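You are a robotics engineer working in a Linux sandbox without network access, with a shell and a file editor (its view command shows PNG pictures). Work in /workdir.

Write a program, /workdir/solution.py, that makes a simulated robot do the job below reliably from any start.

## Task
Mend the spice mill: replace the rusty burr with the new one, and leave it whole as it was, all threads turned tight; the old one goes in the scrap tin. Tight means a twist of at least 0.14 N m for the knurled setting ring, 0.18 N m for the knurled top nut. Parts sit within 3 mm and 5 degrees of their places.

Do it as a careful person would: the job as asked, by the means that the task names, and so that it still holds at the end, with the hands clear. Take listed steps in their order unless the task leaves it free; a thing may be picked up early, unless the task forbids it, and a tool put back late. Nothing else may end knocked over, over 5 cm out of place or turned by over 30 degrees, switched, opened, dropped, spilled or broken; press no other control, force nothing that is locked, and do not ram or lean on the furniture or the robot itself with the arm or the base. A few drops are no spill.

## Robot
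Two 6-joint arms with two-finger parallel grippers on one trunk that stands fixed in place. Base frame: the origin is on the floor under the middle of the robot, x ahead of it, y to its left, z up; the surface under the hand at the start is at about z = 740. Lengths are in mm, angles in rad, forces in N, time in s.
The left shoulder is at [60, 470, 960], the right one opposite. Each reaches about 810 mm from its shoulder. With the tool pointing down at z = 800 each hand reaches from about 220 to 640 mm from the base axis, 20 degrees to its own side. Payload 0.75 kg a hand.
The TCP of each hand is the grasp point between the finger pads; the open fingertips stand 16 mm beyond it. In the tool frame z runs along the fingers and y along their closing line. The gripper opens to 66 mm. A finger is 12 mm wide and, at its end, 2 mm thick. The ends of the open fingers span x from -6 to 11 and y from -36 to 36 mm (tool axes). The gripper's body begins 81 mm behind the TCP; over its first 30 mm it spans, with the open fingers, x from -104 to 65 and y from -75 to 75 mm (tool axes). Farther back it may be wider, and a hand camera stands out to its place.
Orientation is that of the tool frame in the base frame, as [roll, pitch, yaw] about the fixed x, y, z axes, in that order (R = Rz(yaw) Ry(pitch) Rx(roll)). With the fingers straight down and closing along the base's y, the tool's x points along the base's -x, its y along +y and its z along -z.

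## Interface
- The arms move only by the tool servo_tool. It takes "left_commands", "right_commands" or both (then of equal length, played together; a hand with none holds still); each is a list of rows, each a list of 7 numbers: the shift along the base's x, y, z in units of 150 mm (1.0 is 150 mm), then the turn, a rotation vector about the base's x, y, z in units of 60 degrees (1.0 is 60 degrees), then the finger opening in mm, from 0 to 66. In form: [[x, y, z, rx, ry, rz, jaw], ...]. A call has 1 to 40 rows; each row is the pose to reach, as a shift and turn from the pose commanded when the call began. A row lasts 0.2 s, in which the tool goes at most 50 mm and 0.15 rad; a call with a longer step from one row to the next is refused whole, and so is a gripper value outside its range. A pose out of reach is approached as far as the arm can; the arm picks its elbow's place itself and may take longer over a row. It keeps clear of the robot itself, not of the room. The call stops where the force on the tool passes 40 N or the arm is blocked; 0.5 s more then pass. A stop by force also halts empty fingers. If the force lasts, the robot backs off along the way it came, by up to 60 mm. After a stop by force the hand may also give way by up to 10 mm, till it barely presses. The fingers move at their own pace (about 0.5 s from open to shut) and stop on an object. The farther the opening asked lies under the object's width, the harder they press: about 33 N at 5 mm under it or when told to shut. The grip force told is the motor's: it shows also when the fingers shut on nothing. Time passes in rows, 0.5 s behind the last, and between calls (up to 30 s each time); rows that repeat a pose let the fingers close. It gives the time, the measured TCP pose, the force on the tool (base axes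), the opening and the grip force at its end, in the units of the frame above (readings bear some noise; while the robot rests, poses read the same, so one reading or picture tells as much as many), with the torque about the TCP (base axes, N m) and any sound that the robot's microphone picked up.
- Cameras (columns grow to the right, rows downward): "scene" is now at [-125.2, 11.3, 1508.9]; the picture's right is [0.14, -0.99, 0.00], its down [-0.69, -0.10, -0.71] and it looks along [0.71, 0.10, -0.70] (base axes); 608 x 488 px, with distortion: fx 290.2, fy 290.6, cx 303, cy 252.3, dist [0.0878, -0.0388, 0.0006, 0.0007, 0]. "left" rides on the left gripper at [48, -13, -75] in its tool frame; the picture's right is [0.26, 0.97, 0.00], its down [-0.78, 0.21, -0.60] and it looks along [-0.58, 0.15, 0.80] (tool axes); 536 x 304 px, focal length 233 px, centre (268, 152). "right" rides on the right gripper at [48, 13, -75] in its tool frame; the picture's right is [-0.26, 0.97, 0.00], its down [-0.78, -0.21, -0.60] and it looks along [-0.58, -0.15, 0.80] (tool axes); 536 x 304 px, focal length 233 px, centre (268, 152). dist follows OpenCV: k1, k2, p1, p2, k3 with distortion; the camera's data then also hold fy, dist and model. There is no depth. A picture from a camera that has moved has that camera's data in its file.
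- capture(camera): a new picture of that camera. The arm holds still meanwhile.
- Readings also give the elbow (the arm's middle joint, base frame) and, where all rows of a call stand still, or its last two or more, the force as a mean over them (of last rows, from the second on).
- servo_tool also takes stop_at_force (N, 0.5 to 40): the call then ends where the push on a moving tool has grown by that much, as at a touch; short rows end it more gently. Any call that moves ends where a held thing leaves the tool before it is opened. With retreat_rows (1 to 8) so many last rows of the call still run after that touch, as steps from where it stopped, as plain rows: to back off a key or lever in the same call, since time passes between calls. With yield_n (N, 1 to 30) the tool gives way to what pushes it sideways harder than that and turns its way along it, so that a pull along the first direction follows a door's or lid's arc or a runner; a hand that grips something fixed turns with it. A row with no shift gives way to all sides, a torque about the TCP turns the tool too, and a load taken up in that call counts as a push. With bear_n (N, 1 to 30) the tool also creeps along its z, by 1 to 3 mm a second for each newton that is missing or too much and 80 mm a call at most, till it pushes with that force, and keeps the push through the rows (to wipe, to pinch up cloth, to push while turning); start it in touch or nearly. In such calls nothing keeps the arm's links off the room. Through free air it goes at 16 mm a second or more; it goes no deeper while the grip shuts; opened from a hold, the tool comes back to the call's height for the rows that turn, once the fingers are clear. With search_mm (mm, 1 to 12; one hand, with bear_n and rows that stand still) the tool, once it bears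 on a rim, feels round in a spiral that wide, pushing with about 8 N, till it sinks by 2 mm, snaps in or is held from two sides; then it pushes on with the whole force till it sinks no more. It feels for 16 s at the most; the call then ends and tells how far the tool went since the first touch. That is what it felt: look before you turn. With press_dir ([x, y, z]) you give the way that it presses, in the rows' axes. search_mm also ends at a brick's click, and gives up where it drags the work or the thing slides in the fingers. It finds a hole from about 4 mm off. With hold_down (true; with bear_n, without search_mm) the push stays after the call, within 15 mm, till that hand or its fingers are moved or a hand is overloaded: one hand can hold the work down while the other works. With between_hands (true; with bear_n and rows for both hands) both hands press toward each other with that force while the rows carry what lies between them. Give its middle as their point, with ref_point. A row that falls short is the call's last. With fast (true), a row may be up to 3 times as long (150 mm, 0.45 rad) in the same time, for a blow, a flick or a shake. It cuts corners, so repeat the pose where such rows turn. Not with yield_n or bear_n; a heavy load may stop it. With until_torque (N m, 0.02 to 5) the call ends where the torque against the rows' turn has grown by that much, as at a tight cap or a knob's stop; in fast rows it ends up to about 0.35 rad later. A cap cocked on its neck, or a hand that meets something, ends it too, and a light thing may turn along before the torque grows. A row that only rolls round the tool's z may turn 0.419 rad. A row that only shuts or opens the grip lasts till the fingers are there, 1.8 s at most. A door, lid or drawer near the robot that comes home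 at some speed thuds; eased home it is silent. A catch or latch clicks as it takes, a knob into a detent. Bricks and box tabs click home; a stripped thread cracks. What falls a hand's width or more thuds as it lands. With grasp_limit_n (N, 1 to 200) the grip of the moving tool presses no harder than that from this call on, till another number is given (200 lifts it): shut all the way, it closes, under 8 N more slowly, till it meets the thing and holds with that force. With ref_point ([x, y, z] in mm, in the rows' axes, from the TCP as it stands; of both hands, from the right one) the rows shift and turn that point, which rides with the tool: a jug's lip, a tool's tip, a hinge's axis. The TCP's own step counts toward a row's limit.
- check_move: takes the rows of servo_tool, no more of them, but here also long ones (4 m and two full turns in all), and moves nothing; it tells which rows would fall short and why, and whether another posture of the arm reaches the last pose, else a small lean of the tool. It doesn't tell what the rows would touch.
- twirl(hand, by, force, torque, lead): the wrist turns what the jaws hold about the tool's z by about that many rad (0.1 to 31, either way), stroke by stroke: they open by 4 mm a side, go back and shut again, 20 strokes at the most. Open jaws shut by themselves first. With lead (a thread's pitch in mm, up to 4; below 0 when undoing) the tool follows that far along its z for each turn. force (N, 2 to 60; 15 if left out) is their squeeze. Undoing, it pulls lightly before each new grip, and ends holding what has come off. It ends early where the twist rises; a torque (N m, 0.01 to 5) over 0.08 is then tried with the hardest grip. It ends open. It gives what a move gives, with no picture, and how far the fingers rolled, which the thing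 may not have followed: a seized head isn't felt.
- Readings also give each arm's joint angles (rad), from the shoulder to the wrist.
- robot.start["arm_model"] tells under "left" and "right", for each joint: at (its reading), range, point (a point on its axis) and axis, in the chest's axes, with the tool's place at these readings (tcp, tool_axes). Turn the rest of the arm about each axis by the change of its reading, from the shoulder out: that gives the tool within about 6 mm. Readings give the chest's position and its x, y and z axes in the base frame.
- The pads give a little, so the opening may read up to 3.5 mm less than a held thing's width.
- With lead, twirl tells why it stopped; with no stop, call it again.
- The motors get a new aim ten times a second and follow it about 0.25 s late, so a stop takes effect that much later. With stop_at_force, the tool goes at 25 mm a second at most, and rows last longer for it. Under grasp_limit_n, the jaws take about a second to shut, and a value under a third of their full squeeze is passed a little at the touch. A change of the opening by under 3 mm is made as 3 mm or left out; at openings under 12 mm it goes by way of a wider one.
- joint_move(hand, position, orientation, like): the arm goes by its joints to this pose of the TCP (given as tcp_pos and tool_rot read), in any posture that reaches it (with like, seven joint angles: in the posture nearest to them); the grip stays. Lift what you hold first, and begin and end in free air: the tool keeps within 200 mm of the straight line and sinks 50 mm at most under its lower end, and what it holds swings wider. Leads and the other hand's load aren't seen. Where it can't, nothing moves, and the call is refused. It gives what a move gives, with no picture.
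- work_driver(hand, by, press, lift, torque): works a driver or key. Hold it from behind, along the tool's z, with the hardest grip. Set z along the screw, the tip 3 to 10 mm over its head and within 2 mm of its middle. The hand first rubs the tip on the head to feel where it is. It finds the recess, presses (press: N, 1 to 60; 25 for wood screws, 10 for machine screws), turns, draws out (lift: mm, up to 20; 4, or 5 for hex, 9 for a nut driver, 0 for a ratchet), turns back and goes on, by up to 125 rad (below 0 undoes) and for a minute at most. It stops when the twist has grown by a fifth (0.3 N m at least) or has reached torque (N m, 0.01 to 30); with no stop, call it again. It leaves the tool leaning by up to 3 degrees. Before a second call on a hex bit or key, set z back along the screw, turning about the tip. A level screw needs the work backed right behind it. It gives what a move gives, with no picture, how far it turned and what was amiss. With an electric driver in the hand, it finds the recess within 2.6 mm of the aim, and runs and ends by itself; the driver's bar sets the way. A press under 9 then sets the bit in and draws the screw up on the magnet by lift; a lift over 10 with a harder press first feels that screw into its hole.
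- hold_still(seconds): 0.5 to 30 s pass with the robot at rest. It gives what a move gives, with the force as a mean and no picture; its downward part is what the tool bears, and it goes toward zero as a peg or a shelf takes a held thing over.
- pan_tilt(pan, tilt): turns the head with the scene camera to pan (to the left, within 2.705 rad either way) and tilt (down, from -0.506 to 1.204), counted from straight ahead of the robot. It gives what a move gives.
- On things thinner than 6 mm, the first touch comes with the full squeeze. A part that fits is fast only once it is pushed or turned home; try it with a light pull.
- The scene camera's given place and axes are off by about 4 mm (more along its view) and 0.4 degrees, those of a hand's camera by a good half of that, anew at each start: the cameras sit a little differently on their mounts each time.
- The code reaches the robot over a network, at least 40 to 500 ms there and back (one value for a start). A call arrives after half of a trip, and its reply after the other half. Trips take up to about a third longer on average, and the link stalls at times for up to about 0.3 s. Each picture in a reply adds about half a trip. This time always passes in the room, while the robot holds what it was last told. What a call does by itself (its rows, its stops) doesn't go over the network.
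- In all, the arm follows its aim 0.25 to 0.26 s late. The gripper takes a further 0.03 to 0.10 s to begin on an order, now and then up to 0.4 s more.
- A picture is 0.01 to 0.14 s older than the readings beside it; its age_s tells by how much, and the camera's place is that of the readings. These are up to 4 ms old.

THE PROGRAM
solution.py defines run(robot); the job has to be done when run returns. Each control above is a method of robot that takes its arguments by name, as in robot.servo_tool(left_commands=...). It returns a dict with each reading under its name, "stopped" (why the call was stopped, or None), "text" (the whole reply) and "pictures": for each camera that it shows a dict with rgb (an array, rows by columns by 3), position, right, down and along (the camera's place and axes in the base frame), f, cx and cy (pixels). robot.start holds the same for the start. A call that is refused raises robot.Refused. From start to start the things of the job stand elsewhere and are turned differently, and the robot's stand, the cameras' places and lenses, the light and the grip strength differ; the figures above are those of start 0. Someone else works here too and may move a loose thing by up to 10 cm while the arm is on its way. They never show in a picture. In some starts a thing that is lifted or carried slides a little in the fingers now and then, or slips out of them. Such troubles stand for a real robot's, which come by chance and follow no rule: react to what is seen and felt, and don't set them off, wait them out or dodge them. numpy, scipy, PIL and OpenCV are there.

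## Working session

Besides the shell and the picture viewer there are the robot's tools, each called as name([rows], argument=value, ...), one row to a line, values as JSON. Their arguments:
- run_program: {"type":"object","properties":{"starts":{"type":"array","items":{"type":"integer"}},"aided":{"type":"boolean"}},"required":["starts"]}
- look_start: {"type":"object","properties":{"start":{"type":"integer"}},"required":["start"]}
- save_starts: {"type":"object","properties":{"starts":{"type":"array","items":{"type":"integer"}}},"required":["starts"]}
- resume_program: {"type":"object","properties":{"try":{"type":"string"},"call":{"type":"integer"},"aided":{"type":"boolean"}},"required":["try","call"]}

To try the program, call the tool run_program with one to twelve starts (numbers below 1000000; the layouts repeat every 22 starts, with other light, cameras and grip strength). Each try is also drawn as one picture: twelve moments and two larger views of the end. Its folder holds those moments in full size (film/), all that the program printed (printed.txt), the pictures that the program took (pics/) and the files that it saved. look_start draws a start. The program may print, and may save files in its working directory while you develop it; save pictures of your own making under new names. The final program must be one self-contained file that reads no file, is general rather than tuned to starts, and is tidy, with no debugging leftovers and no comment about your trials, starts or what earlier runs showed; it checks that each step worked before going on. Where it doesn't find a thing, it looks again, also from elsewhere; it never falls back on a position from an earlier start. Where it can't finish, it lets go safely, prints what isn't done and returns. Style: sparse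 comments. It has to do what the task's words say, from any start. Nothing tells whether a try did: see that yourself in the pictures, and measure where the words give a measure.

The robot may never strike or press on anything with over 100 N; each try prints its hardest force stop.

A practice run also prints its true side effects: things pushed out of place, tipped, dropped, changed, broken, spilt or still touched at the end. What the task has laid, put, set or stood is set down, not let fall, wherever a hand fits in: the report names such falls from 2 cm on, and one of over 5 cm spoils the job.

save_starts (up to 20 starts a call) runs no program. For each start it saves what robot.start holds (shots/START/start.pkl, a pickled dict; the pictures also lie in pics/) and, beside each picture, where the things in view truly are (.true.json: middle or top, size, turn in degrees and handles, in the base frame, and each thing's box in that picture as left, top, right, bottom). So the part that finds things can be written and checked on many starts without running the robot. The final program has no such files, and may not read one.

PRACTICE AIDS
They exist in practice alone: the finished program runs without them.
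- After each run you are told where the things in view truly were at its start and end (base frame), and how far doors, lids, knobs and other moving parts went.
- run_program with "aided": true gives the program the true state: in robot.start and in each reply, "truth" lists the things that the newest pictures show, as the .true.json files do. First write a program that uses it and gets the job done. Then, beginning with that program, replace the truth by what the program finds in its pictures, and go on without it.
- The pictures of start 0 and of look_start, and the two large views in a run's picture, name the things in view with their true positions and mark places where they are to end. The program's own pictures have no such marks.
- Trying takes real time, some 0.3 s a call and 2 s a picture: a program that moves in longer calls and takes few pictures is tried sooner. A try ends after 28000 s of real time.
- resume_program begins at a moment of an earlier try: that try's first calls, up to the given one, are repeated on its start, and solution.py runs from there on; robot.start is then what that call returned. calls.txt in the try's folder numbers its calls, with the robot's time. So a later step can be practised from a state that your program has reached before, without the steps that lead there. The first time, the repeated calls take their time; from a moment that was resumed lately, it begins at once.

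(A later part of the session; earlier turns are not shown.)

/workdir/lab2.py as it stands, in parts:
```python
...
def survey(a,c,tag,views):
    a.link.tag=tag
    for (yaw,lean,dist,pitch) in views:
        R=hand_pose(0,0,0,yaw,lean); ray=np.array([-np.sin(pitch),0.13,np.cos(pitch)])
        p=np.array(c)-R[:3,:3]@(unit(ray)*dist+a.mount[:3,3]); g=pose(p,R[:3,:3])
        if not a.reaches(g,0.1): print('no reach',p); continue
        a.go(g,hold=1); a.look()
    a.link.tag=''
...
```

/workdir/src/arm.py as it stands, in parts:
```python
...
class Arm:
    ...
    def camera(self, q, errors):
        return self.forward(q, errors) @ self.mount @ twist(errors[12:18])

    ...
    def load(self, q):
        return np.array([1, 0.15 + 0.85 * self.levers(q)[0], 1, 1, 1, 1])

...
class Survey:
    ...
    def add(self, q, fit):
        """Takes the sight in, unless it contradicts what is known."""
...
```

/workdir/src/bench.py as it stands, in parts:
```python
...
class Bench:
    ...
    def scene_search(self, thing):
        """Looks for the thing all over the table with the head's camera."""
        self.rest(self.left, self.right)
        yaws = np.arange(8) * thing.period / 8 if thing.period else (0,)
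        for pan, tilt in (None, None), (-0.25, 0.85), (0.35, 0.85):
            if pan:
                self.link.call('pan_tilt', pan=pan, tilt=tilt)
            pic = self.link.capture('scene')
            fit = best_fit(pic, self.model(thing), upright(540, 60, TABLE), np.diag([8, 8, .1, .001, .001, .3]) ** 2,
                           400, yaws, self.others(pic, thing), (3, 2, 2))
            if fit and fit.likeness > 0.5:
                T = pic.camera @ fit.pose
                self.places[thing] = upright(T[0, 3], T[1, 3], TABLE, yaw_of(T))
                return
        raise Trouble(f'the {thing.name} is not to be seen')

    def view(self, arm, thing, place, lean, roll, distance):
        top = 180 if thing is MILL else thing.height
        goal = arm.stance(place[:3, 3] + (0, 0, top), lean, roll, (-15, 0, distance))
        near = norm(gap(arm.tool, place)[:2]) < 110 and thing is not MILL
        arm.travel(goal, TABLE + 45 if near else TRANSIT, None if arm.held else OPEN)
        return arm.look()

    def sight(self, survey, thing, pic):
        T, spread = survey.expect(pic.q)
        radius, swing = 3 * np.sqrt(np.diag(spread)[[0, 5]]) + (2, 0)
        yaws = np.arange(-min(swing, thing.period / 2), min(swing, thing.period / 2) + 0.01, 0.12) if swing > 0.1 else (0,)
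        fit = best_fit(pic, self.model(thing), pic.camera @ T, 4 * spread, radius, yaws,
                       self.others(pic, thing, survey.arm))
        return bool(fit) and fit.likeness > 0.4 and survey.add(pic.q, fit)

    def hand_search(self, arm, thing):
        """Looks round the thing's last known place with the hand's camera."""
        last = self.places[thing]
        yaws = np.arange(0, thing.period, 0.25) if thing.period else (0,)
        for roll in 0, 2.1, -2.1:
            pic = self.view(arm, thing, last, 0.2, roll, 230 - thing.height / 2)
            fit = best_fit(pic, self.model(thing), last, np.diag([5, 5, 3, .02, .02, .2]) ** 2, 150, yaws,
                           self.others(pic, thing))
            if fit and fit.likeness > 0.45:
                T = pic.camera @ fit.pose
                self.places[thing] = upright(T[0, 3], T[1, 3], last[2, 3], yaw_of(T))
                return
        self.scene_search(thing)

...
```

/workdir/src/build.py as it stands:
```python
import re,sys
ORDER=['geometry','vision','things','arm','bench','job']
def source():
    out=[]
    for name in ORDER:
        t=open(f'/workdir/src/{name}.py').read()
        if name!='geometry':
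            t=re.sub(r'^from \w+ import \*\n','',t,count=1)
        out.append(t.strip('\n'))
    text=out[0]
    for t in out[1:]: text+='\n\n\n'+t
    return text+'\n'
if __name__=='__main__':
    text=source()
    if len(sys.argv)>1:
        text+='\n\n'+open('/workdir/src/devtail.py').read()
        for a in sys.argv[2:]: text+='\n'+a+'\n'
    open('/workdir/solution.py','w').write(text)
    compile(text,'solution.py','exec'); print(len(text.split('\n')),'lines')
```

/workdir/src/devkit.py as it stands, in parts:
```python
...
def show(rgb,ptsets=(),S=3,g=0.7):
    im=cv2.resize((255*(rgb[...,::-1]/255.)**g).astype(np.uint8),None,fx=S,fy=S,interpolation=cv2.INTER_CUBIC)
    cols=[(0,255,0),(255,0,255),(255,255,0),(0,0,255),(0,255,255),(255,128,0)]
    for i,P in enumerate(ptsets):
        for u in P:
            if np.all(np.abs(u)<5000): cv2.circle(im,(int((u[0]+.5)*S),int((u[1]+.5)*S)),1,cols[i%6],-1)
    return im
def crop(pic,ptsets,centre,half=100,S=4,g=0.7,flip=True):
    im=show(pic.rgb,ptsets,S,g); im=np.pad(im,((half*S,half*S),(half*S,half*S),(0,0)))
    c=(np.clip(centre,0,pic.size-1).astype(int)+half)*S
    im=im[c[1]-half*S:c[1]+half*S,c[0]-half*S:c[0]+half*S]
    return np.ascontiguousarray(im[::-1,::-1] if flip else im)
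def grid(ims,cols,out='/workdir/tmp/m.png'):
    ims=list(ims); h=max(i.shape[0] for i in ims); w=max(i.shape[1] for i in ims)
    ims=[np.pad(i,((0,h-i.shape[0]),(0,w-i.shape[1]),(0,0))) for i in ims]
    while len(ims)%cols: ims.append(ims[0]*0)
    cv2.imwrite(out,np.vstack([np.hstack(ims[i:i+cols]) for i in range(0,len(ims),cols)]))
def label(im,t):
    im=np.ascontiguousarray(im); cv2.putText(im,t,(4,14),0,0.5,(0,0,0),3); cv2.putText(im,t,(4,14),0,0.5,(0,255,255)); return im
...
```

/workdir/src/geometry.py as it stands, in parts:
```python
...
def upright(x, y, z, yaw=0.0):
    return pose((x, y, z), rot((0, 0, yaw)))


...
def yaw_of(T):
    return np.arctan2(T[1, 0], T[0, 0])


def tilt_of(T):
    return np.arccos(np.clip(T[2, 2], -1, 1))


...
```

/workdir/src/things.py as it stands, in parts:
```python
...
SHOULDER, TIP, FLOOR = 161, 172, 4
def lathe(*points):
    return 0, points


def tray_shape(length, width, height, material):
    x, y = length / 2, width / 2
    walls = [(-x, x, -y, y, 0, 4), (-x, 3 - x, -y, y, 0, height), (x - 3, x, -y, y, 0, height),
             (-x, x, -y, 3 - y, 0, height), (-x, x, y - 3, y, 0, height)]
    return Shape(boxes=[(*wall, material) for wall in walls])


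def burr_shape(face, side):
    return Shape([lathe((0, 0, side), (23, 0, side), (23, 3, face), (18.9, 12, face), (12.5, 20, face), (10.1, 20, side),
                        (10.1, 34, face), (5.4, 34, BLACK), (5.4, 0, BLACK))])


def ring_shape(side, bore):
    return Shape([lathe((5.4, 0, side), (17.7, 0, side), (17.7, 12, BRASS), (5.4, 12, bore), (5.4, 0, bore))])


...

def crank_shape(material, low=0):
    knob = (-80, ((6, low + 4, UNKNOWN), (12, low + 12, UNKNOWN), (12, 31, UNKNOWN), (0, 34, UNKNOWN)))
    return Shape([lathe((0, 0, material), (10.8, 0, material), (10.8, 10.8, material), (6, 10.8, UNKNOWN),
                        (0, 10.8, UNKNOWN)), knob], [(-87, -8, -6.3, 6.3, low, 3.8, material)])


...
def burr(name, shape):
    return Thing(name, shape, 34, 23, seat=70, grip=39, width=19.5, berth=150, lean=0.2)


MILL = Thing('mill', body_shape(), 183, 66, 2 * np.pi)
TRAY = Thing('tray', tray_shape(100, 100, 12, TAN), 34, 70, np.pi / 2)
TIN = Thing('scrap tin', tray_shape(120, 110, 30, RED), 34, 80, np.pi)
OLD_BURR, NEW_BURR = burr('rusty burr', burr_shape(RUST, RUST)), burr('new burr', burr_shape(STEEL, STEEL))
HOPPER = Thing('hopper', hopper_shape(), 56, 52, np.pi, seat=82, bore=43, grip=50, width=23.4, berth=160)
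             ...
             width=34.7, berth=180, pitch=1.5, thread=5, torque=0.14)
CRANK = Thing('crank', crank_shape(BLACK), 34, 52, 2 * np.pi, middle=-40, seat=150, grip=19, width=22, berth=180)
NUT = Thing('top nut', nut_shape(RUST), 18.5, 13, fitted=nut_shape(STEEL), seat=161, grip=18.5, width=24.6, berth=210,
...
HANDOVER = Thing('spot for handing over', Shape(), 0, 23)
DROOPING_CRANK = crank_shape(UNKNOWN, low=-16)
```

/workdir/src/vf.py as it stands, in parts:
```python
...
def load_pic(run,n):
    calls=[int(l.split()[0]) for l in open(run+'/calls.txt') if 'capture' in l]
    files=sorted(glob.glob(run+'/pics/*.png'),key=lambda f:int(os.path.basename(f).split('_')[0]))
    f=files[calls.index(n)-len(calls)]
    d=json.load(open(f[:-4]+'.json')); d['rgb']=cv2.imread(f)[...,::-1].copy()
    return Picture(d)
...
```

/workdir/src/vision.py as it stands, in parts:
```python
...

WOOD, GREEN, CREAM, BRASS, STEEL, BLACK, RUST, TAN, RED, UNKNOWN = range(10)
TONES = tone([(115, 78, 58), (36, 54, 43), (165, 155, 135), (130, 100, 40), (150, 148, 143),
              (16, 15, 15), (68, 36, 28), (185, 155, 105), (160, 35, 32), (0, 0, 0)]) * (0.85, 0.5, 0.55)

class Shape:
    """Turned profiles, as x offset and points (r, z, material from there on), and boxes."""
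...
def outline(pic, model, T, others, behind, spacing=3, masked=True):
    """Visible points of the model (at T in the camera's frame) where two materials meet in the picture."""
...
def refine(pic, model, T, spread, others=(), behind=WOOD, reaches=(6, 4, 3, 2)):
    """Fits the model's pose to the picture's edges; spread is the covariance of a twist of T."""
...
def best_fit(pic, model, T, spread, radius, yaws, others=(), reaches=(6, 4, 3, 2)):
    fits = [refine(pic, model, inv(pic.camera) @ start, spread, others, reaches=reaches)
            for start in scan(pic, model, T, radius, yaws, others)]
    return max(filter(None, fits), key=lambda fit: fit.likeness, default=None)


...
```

View /workdir/tmp/m.png

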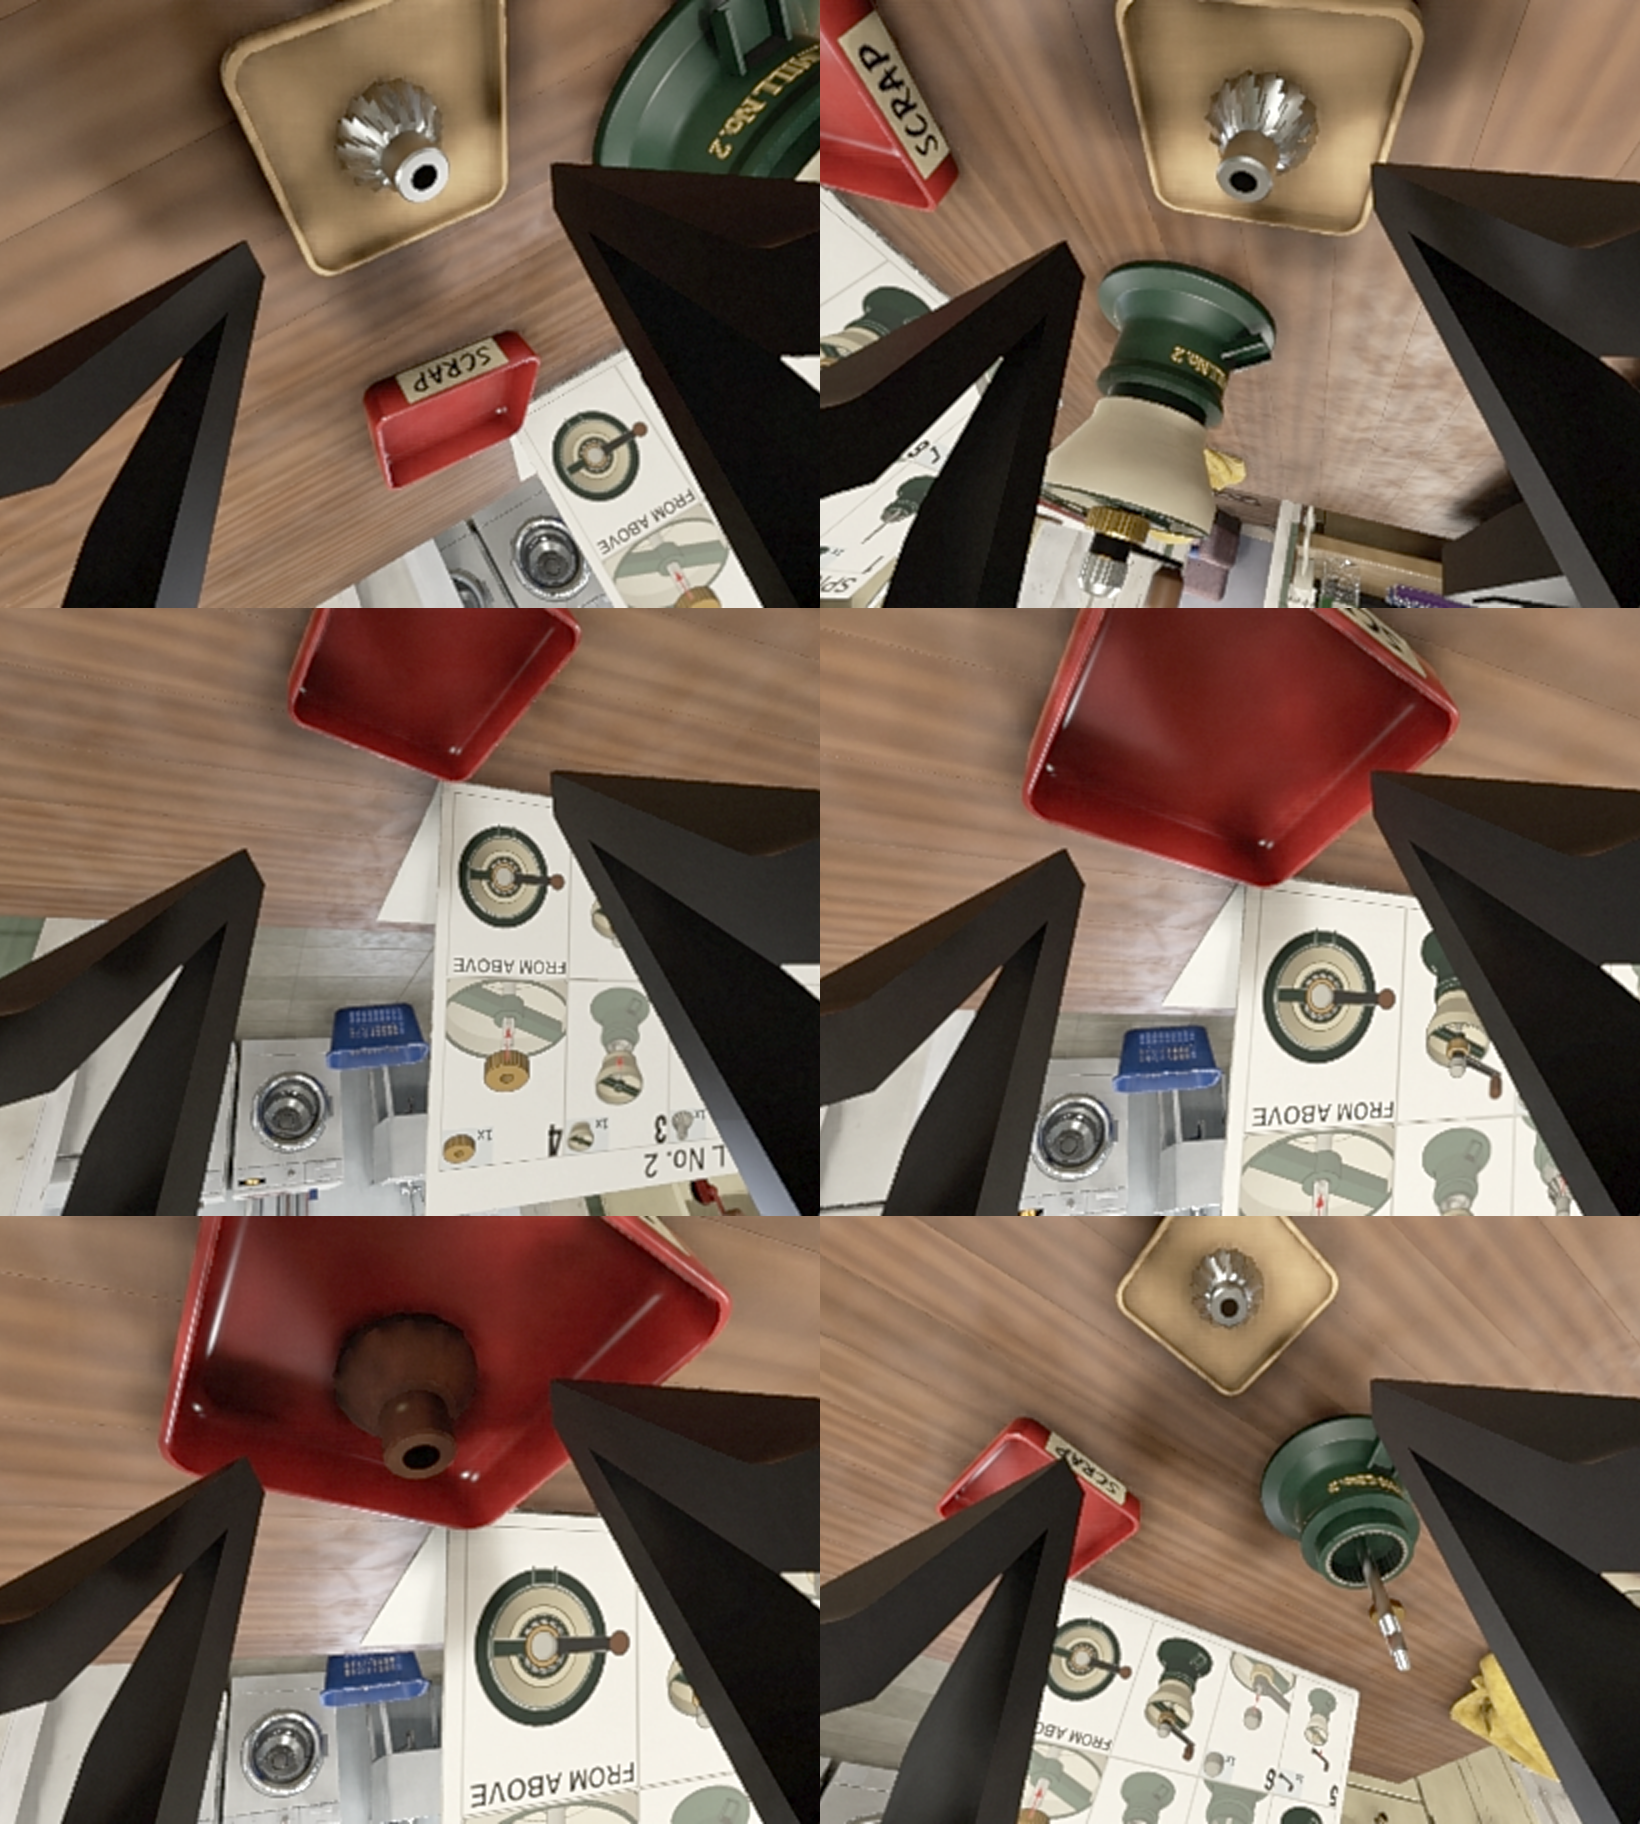

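```bash
cd /workdir/src; python - <<'EOF'
t=open('things.py').read()
old=t[t.index('def tray_shape'):t.index('def burr_shape')]
new='''def tray_shape(length, width, height, taper, material, *extras):
    """An open box; its round corners are left out."""
    x, y = length / 2, width / 2
    walls = [(taper - x, x - taper, taper - y, y - taper, 0, FLOOR), (-x, 3 - x, -y, y, FLOOR, height),
             (x - 3, x, -y, y, FLOOR, height), (-x, x, -y, 3 - y, FLOOR, height), (-x, x, y - 3, y, FLOOR, height)]
    corners = [(u - 5, u + 5, v - 5, v + 5, 0, height + 1, UNKNOWN) for u in (4 - x, x - 4) for v in (4 - y, y - 4)]
    return Shape(boxes=[(*wall, material) for wall in walls] + corners + list(extras))


'''
t=t.replace(old,new)
t=t.replace("tray_shape(100, 100, 12, TAN)","tray_shape(100, 100, 12, 3, TAN)")
t=t.replace("tray_shape(120, 110, 30, RED), 34, 80, np.pi)","tray_shape(120, 110, 30, 1, RED, (-36, 36, -55.3, -55, 4, 27, CREAM)), 34, 80, 2 * np.pi)")
t=t.replace("""    return Shape([lathe((0, 0, material), (10.8, 0, material), (10.8, 10.8, material), (6, 10.8, UNKNOWN),
                        (0, 10.8, UNKNOWN)), knob], [(-87, -8, -6.3, 6.3, low, 3.8, material)])
""","""    return Shape([lathe((0, 0, side), (10.8, 0, side), (10.8, 10.8, face), (6, 10.8, UNKNOWN), (0, 10.8, UNKNOWN)), knob],
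                 [(-87, -8, -6.3, 6.3, low, 3.8, face)])
""").replace("def crank_shape(material, low=0)","def crank_shape(face, side, low=0)").replace("crank_shape(BLACK)","crank_shape(SLATE, BLACK)").replace("crank_shape(UNKNOWN, low","crank_shape(UNKNOWN, UNKNOWN, low")
open('things.py','w').write(t)
t=open('vision.py').read()
t=t.replace("TAN, RED, UNKNOWN = range(10)","TAN, RED, SLATE, UNKNOWN = range(11)").replace("(160, 35, 32), (0, 0, 0)]","(160, 35, 32), (36, 35, 35), (0, 0, 0)]")
open('vision.py','w').write(t)
t=open('bench.py').read()
t=t.replace("lean, roll, (-15, 0, distance))","lean, roll, (12 - 0.48 * distance, 0, distance))")
t=t.replace("return bool(fit) and fit.likeness > 0.4 and survey.add(pic.q, fit)","return bool(fit and fit.likeness > 0.4 and survey.add(pic.q, fit))")
open('bench.py','w').write(t)
EOF
cat > _t7.py <<'EOF'
from vf import *
import things
r17='/workdir/runs/017_start1'; r18='/workdir/runs/018_start1'
F={n:(cam,fit) for r in (r17,r18) for n,cam,fit,m,o in pickle.load(open(r+'/fits.pkl','rb'))}
pics={n:load_pic(r17,n) for n in (8,10,12,14,17,20,23,25)}
for size,h,taper in ((100,12,3),(100,12,0),(100,12,5),(100,14,3),(100,10,3),(97,12,3)):
    out=[]
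    for n,p in pics.items():
        f=refine(p,[(tray_shape(size,size,h,taper,TAN),np.eye(4))],F[n][1][0],np.diag([3,3,3,.02,.02,.05])**2)
        T=F[n][0]@f.pose; out.append((f.likeness,f.share,*T[:3,3],np.degrees(yaw_of(T)),np.degrees(tilt_of(T))))
    out=np.array(out); print(size,h,taper,out.mean(0),out[:,0])
ims=[]
for run,n,T0 in ((r17,17,None),(r17,20,None),(r17,5,None),(r18,232,None),(r18,234,None),(r18,256,None)):
    p=load_pic(run,n); p.camera=F[n][0]
    fit=best_fit(p,[(TIN.shape,np.eye(4))],upright(603,-97,740,np.radians(-104)),np.diag([5,5,3,.02,.02,.1])**2,30,(0,))
    T=p.camera@fit.pose; print(n,fit.likeness,fit.share,T[:3,3],np.degrees(yaw_of(T)))
    uv=outline(p,[(TIN.shape,np.eye(4))],fit.pose,[],WOOD)[1]; half=50 if n in(17,5,256) else 100
    ims.append(label(crop(p,[uv],uv.mean(0),half,400//2//half,flip=False),str(n)))
for n in (17,20):
    p=pics[n]; f=refine(p,[(TRAY.shape,np.eye(4))],F[n][1][0],np.diag([3,3,3,.02,.02,.05])**2); uv=outline(p,[(TRAY.shape,np.eye(4))],f.pose,[],WOOD)[1]
    ims.append(crop(p,[uv],uv.mean(0),100,2,flip=False))
grid(ims,4)
EOF
python _t7.py
```

```text
100 12 3 [  0.94   0.96 388.67 -66.74 740.6   -6.95   1.06] [1.   0.89 0.97 0.91 1.   0.87 0.94 0.93]
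100 12 0 [  0.94   0.96 388.93 -66.5  740.29  -6.94   1.12] [1.   0.89 0.97 0.91 1.   0.87 0.94 0.94]
100 12 5 [  0.48   0.58 388.25 -67.33 742.42  -6.92   1.68] [0.72 0.48 0.47 0.35 0.46 0.52 0.37 0.44]
100 14 3 [  0.94   0.95 388.78 -66.63 738.51  -6.95   1.07] [1.   0.89 0.97 0.9  1.   0.87 0.94 0.93]
100 10 3 [  0.94   0.95 388.55 -66.85 742.7   -6.96   1.09] [1.   0.89 0.97 0.91 1.   0.87 0.94 0.94]
97 12 3 [  0.94   0.96 387.79 -67.78 745.3   -6.98   1.16] [1.   0.89 0.97 0.91 1.   0.87 0.94 0.93]
17 0.6891218082898327 0.8083832335329342 [606.63 -99.91 736.88] -105.75334283462688
20 0.6162338447164282 0.7525773195876289 [608.53 -79.24 743.06] -101.7867561881297
5 1.0 1.0 [598.39 -93.2  739.16] -105.37233320597343
232 1.0 1.0 [607.27 -93.85 732.05] -100.44465240804465
234 0.7973580146758377 0.8549618320610687 [609.48 -99.22 743.49] -102.98714685547775
256 0.7209563159601692 0.6463414634146342 [608.4  -93.49 738.04] -103.04379295297768
```

```bash
cd /workdir/src; python vf.py 018 256 256 40; cat > _t8.py <<'EOF'
from vf import *
r17='/workdir/runs/017_start1'; r18='/workdir/runs/018_start1'
F={n:(cam,fit) for r in (r17,r18) for n,cam,fit,m,o in pickle.load(open(r+'/fits.pkl','rb'))}
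ims=[cv2.imread('/workdir/tmp/m.png')]
for run,n in ((r18,256),(r17,8),(r17,10),(r17,17),(r17,20),(r17,14),(r17,5)):
    p=load_pic(run,n); p.camera=F[n][0]
    others=[(TRAY.shape,inv(p.camera)@upright(389,-67,740,-0.12))]
    for th in (NEW_BURR,):
        fit=best_fit(p,[(th.shape,np.eye(4))],upright(389,-67,744,0),np.diag([5,5,3,.02,.02,.1])**2,30,(0,),others)
        if not fit: print(n,None); continue
        T=p.camera@fit.pose; print(n,fit.likeness,fit.share,fit.count,T[:3,3])
        uv=outline(p,[(th.shape,np.eye(4))],fit.pose,others,WOOD)[1]; half=40
        ims.append(label(crop(p,[uv],uv.mean(0),half,5,flip=False),str(n)))
grid(ims,4)
EOF
python _t8.py
```

```text
256 0.31142958754209166 0.45098039215686275 51 [387.46 -69.39 743.61]
8 0.5015070587897622 0.48148148148148145 54 [391.29 -68.46 743.09]
10 0.7844739784236027 0.7627118644067796 59 [390.09 -63.44 742.59]
17 0.6503505404270199 0.5540540540540541 74 [391.33 -64.15 741.83]
20 0.5792505826873384 0.6491228070175439 57 [386.69 -66.61 742.66]
14 0.7706779320899213 0.8 35 [389.24 -67.37 741.4 ]
5 0.47100355368341446 0.3684210526315789 19 [392.06 -66.16 744.23]
```

View /workdir/tmp/m.png

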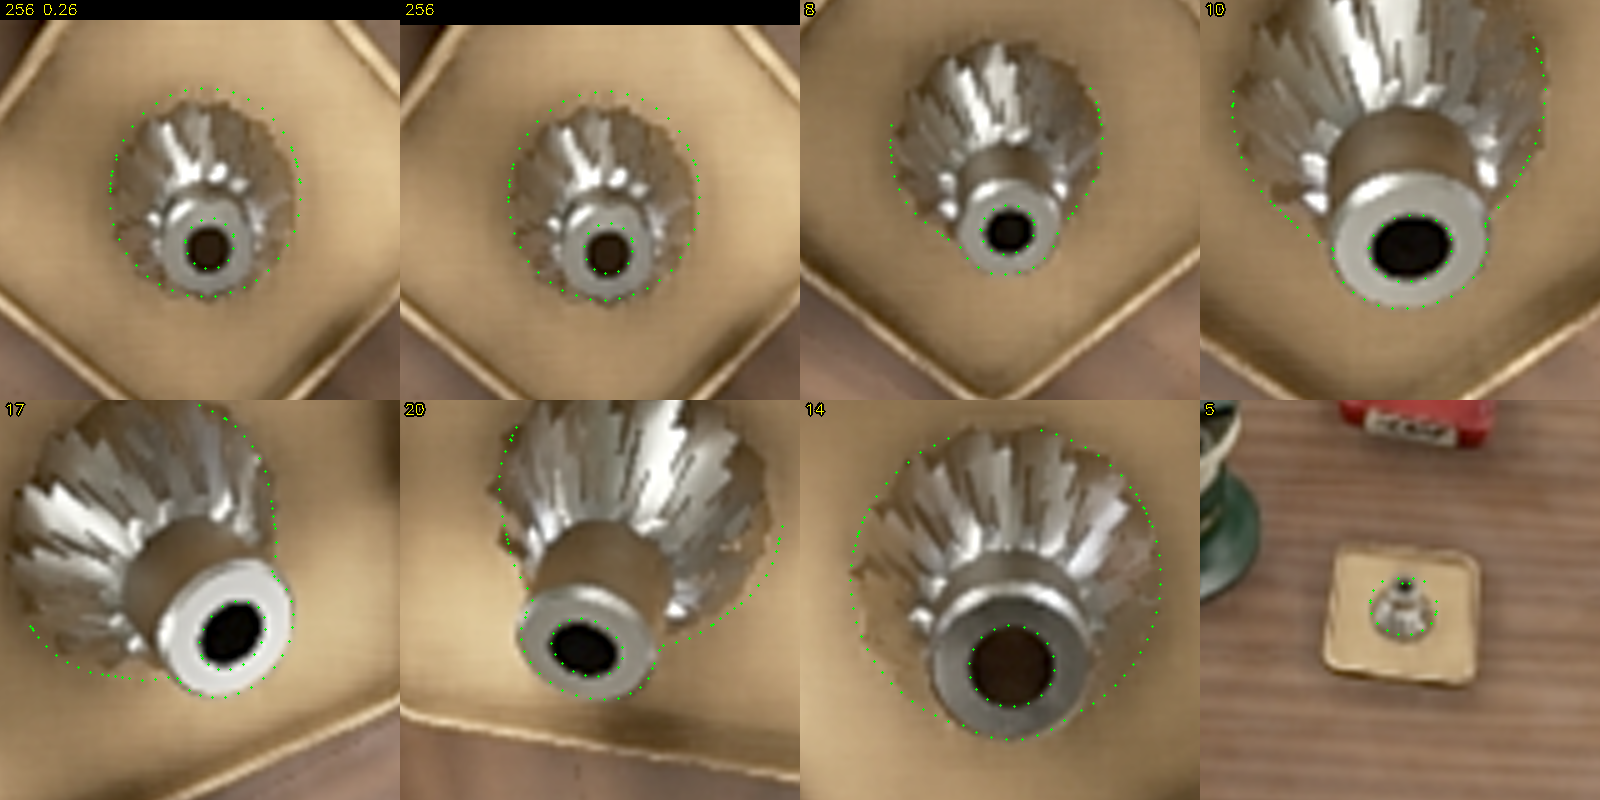

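```bash
cd /workdir/src; python - <<'EOF'
t=open('things.py').read()
old=t[t.index('def burr_shape'):t.index('def ring_shape')]
new='''def burr_shape(face, neck, cone):
    return Shape([lathe((0, 0, cone), (23, 0, cone), (23, 3, cone), (18.9, 12, cone), (12.5, 20, cone), (10.1, 20, neck),
                        (10.1, 34, face), (5.2, 34, BLACK), (5.2, 0, BLACK))])


'''
t=t.replace(old,new)
t=t.replace("OLD_BURR, NEW_BURR = burr('rusty burr', burr_shape(RUST, RUST)), burr('new burr', burr_shape(STEEL, STEEL))",
"OLD_BURR = burr('rusty burr', burr_shape(RUST, RUST, RUST))\nNEW_BURR = burr('new burr', burr_shape(STEEL, WOOD, UNKNOWN))")
open('things.py','w').write(t)
t=open('bench.py').read()
t=t.replace("yaws = np.arange(8) * thing.period / 8 if thing.period else (0,)","yaws = np.arange(0, thing.period + 0.01, 0.4)")
t=t.replace("yaws = np.arange(0, thing.period, 0.25) if thing.period else (0,)","yaws = np.arange(0, thing.period + 0.01, 0.25)")
open('bench.py','w').write(t)
EOF
python _t8.py; cd ..; ls runs/018_start1/*.pkl; python src/build.py dev "RESUME='/workdir/runs/018_start1/snap_0253_step09.pkl'"
```

```text
256 0.9891174175238004 0.95 20 [388.62 -69.2  743.99]
8 0.9775370544620419 0.875 32 [390.83 -68.84 743.65]
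10 1.0 0.8297872340425532 47 [388.14 -64.76 745.3 ]
17 1.0 0.7777777777777778 45 [387.25 -64.88 745.99]
20 0.9036535284919703 0.8409090909090909 44 [386.36 -69.45 745.46]
14 0.8968169819408589 1.0 35 [389.99 -66.16 744.66]
5 None
runs/018_start1/fits.pkl
runs/018_start1/snap_0052_step03.pkl
runs/018_start1/snap_0111_step04.pkl
runs/018_start1/snap_0134_step05.pkl
runs/018_start1/snap_0179_step06.pkl
runs/018_start1/snap_0203_step07.pkl
runs/018_start1/snap_0226_step08.pkl
runs/018_start1/snap_0253_step09.pkl
1252 lines
```

resume_program(try="018_start1", call=253, aided=true)

```text
start 1: the program ran to its end; ended at 673 s after 170 calls; force stops 0; side effects: sm nut is still touched; picture: runs/019_start1/film.png
truly, at the start (base frame, mm): spice mill body middle [456.0, 97.0, 826.0], turned -78.0 degrees; new burr middle [387.0, -68.0, 761.0], turned -97.0 degrees; mill hopper middle [457.0, 97.0, 850.0], turned -78.0 degrees; mill crank middle [449.0, 136.0, 907.0], turned -78.0 degrees; knurled setting ring middle [457.0, 97.0, 884.0], turned -78.0 degrees; knurled top nut middle [457.0, 97.0, 910.0], turned -78.0 degrees; rusty burr middle [457.0, 97.0, 827.0], turned -78.0 degrees; scrap tin top [601.0, -96.0, 744.0], turned -104.0 degrees; spare part tray middle [387.0, -68.0, 746.0], turned -97.0 degrees; small yellow t-shirt middle [562.0, 541.0, 774.0], its own corners (two of the hem, then the upper outer ends) [[562.0, 472.0, 742.0], [562.0, 529.0, 741.0], [656.0, 570.0, 741.0], [480.0, 482.0, 745.0]], the middle of its top edge [567.0, 632.0, 741.0], 21% lying open
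truly, at the end (base frame, mm): spice mill body middle [456.0, 97.0, 826.0], turned -78.0 degrees; new burr middle [457.0, 97.0, 827.0], turned -66.0 degrees; mill hopper middle [457.0, 97.0, 850.0], turned -80.0 degrees; mill crank middle [448.0, 138.0, 903.0], turned -78.0 degrees; knurled setting ring middle [457.0, 97.0, 884.0], turned 74.0 degrees; knurled top nut middle [456.0, 91.0, 927.0], turned -82.0 degrees; rusty burr middle [616.0, -95.0, 761.0], turned -123.0 degrees; scrap tin top [601.0, -96.0, 744.0], turned -104.0 degrees; spare part tray middle [387.0, -68.0, 746.0], turned -97.0 degrees; scrap tin middle [601.0, -96.0, 755.0], turned -104.0 degrees; spice mill leaflet middle [786.0, 154.0, 873.0], turned -91.0 degrees
8.7 tilt 0.0 TRUE#329 [456.0, 97.0] foot 740.0 yaw -78.0 tilt 0
  #329 518s measure hopper like 0.76 [-0.0 0.5 81.8] yaw -0.6 tilt 0.6 TRUE#329 [457.0, 97.0] foot 822.0 yaw -80.0 tilt 0
fit the setting ring
  #329 518s == step 12 put_on setting ring wall 573
  #335 526s located setting ring [549.7 263.2 740.0] yaw 96.4 tilt 0.0 TRUE#335 [552.0, 261.0] foot 740.0 yaw -59.0 tilt 0
  #341 538s grip setting ring shift [-3.   -0.18  0.84] turn [ 0.12 -1.83  0.  ] now [455.6 102.6 940.0] yaw -129.1 tilt 1.9 TRUE#341 [458.0, 99.0] foot 942.0 yaw 75.0 tilt 0
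  #348 550s threaded on, height 140.4
  #351 557s loose False
  #372 597s tighten setting ring True (np.float64(0.06),)
  #379 606s located mill [455.7 99.0 740.0] yaw -79.0 tilt 0.0 TRUE#379 [456.0, 97.0] foot 740.0 yaw -78.0 tilt 0
  #379 606s measure setting ring like 0.59 [-0.2 -0.8 139.1] yaw -0.0 tilt 0.4 TRUE#379 [457.0, 97.0] foot 878.0 yaw 74.0 tilt 0
fit the crank
  #379 606s == step 13 put_on crank wall 699
  #384 612s located crank [342.7 242.6 740.0] yaw -70.7 tilt 0.0 TRUE#384 [332.0, 277.0] foot 740.0 yaw -71.0 tilt 0
  #392 623s grip crank shift [ 0.04 -0.34 -1.2 ] turn [-0.03  2.21 -0.17] now [453.8 102.9 941.4] yaw -78.8 tilt 2.6 TRUE#392 [449.0, 139.0] foot 942.0 yaw -79.0 tilt 0
  #399 636s threaded on, height 149.8
  #406 643s located mill [455.6 99.5 740.0] yaw -78.1 tilt 0.0 TRUE#406 [456.0, 97.0] foot 740.0 yaw -78.0 tilt 0
  #406 643s measure crank like 0.66 [-0.1 0.0 151.6] yaw 1.7 tilt 0.4 TRUE#406 [448.0, 138.0] foot 878.0 yaw -78.0 tilt 10
fit the top nut
  #406 643s == step 14 put_on top nut wall 751
  #411 650s located top nut [462.3 307.6 740.0] yaw 97.8 tilt 0.0 TRUE#411 [463.0, 307.0] foot 740.0 yaw 94.0 tilt 0
  #417 662s grip top nut shift [0.02 0.23 1.54] turn [ 0.08 -0.06 -0.  ] now [457.6 100.4 937.4] yaw -128.3 tilt 0.5 TRUE#417 [460.0, 97.0] foot 940.0 yaw -132.0 tilt 1
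  #421 667s threaded on, height 168.6
  #423 673s loose True
Traceback (most recent call last):
  File "solution.py", line 1243, in run
    D.job.work(first)
    ~~~~~~~~~~^^^^^^^
  File "solution.py", line 1133, in work
    step(*arguments)
    ~~~~^^^^^^^^^^^^
  File "solution.py", line 1231, in f
    return step(*a)
  File "solution.py", line 1108, in put_on
    self.screw_down(part)
    ~~~~~~~~~~~~~~~^^^^^^
  File "solution.py", line 1077, in screw_down
    raise Trouble(f'the {part.name} has not caught its thread')
<run_path>.Trouble: the top nut has not caught its thread
  #423 673s end, wall 788
```

```bash
cd /workdir; grep -v '^ \+[~^]' runs/019_start1/printed.txt | head -22 | cut -c1-190; awk '$1+0>=411' runs/019_start1/log.txt | cut -c1-200; cat > src/vp.py <<'EOF'
from vf import *
run=glob.glob('/workdir/runs/%s*'%sys.argv[1])[0]
ims=[]
for n in map(int,sys.argv[2:]):
    p=load_pic(run,n)
    ims.append(label(np.ascontiguousarray(show(p.rgb,S=2)[::-1,::-1][:, 200:880] if p.size[0]==536 else show(p.rgb,S=2)[300:908,270:950]),str(n)))
grid(ims,min(3,len(ims)))
EOF
cd src; python vp.py 019 406 417
```

```text
fetch the new burr
  #253 410s == step 9 fetch wall 442
  #258 416s located new burr [387.1 -68.5 744.0] yaw -3.1 tilt 0.0 TRUE#258 [387.0, -68.0] foot 744.0 yaw -97.0 tilt 0
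  #263 423s spot new burr [305.0 135.0 740.0] yaw -110.7 tilt 0.0
  #266 427s grip new burr shift [-2.2  -0.57  3.29] turn [-0.25 -0.68  0.  ] now [304.6 136.2 749.5] yaw 14.2 tilt 0.5 TRUE#266 [302.0, 134.0] foot 751.0 yaw -87.0 tilt 0
  #272 433s located new burr [304.7 131.9 740.0] yaw 14.0 tilt 0.0 TRUE#272 [302.0, 131.0] foot 740.0 yaw -87.0 tilt 0
  #279 446s located mill [454.7 100.1 740.0] yaw -78.0 tilt 0.0 TRUE#279 [456.0, 97.0] foot 740.0 yaw -78.0 tilt 0
fit the new burr
  #279 446s == step 10 put_on new burr wall 482
  #283 451s located new burr [300.6 134.5 740.0] yaw 14.0 tilt 0.0 TRUE#283 [302.0, 131.0] foot 740.0 yaw -87.0 tilt 0
  #290 459s grip new burr shift [-2.46 -0.19  0.64] turn [-0.15 -2.52 -0.  ] now [455.6 101.2 938.6] yaw 25.9 tilt 2.4 TRUE#290 [457.0, 99.0] foot 941.0 yaw -75.0 tilt 0
  #295 467s threaded on, height 68.0
  #302 476s located mill [455.3 100.0 740.0] yaw -78.0 tilt 0.0 TRUE#302 [456.0, 97.0] foot 740.0 yaw -78.0 tilt 0
  #302 476s measure new burr like 0.00 [0.0 0.0 0.0] yaw 0.0 tilt 0.0 TRUE#302 [456.0, 97.0] foot 810.0 yaw -66.0 tilt 0
fit the hopper
  #302 476s == step 11 put_on hopper wall 520
  #307 483s located hopper [411.1 394.8 740.0] yaw -46.0 tilt 0.0 TRUE#307 [414.0, 395.0] foot 740.0 yaw -46.0 tilt 0
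  #316 495s grip hopper shift [ 0.47  0.11 -0.91] turn [-0.29  0.3  -0.94] now [455.5 100.4 894.3] yaw -76.8 tilt 0.4 TRUE#316 [458.0, 100.0] foot 895.0 yaw -77.0 tilt 0
  #322 510s threaded on, height 78.3
  #329 518s located mill [455.2 99.0 740.0] yaw -78.7 tilt 0.0 TRUE#329 [456.0, 97.0] foot 740.0 yaw -78.0 tilt 0
  #329 518s measure hopper like 0.76 [-0.0 0.5 81.8] yaw -0.6 tilt 0.6 TRUE#329 [457.0, 97.0] foot 822.0 yaw -80.0 tilt 0
fit the setting ring
411 649.9 captu l 0 {'camera': 'left'} p [445.9 312.4 801.6] j6 -0.00 F [-2.8  0.5  1. ] Tz -0.03 o 66.0
412 651.8 servo l 2  p [463.  306.5 798.7] j6 0.00 F [-1.9  1.3  0.7] Tz -0.05 o 44.1
413 652.8 servo l 2  p [462.2 307.3 759.7] j6 -0.00 F [-2.5  1.6  9.9] Tz -0.09 o 43.8
414 654.5 servo l 2  p [462.3 307.3 759.9] j6 -0.00 F [-1.5  0.3  0.1] Tz -0.03 o 24.9
415 656.6 servo l 7  p [463.8 306.4 960.7] j6 0.00 F [ 0.2 -0.8 -1.6] Tz 0.0 o 24.9
416 662.2 servo l 24  p [457.8 100.5 958.9] j6 2.70 F [-3.1  3.1 -1.7] Tz -0.04 o 24.9
417 662.2 captu l 0 {'camera': 'left'} p [457.8 100.5 958.9] j6 2.70 F [-3.1  3.1 -1.7] Tz -0.04 o 24.9
418 663.5 servo l 2  p [457.3 100.9 937.2] j6 2.70 F [ 4.1 -3.6 -0.4] Tz -0.01 o 24.9
419 664.9 servo l 3  p [455.8 100.3 936.8] j6 2.70 F [-1.5  0.3  0. ] Tz 0.02 o 24.9
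420 666.4 servo l 4  p [455.9 100.4 930.1] j6 2.70 F [ 0. -1.  5.] Tz -0.02 o 24.9
421 667.2 servo l 1  p [456.7  99.9 930.1] j6 2.70 F [-4.8  4.7  5.8] Tz 0.01 o 24.9
422 671.4 servo l 18  p [452.3  93.1 930.2] j6 -2.69 F [-2.3  0.9  7.6] Tz 0.03 o 24.9
423 672.6 servo l 2  p [452.2  93.5 936.2] j6 -2.69 F [ 0.2 -0.5 -1.4] Tz -0.01 o 24.9
```

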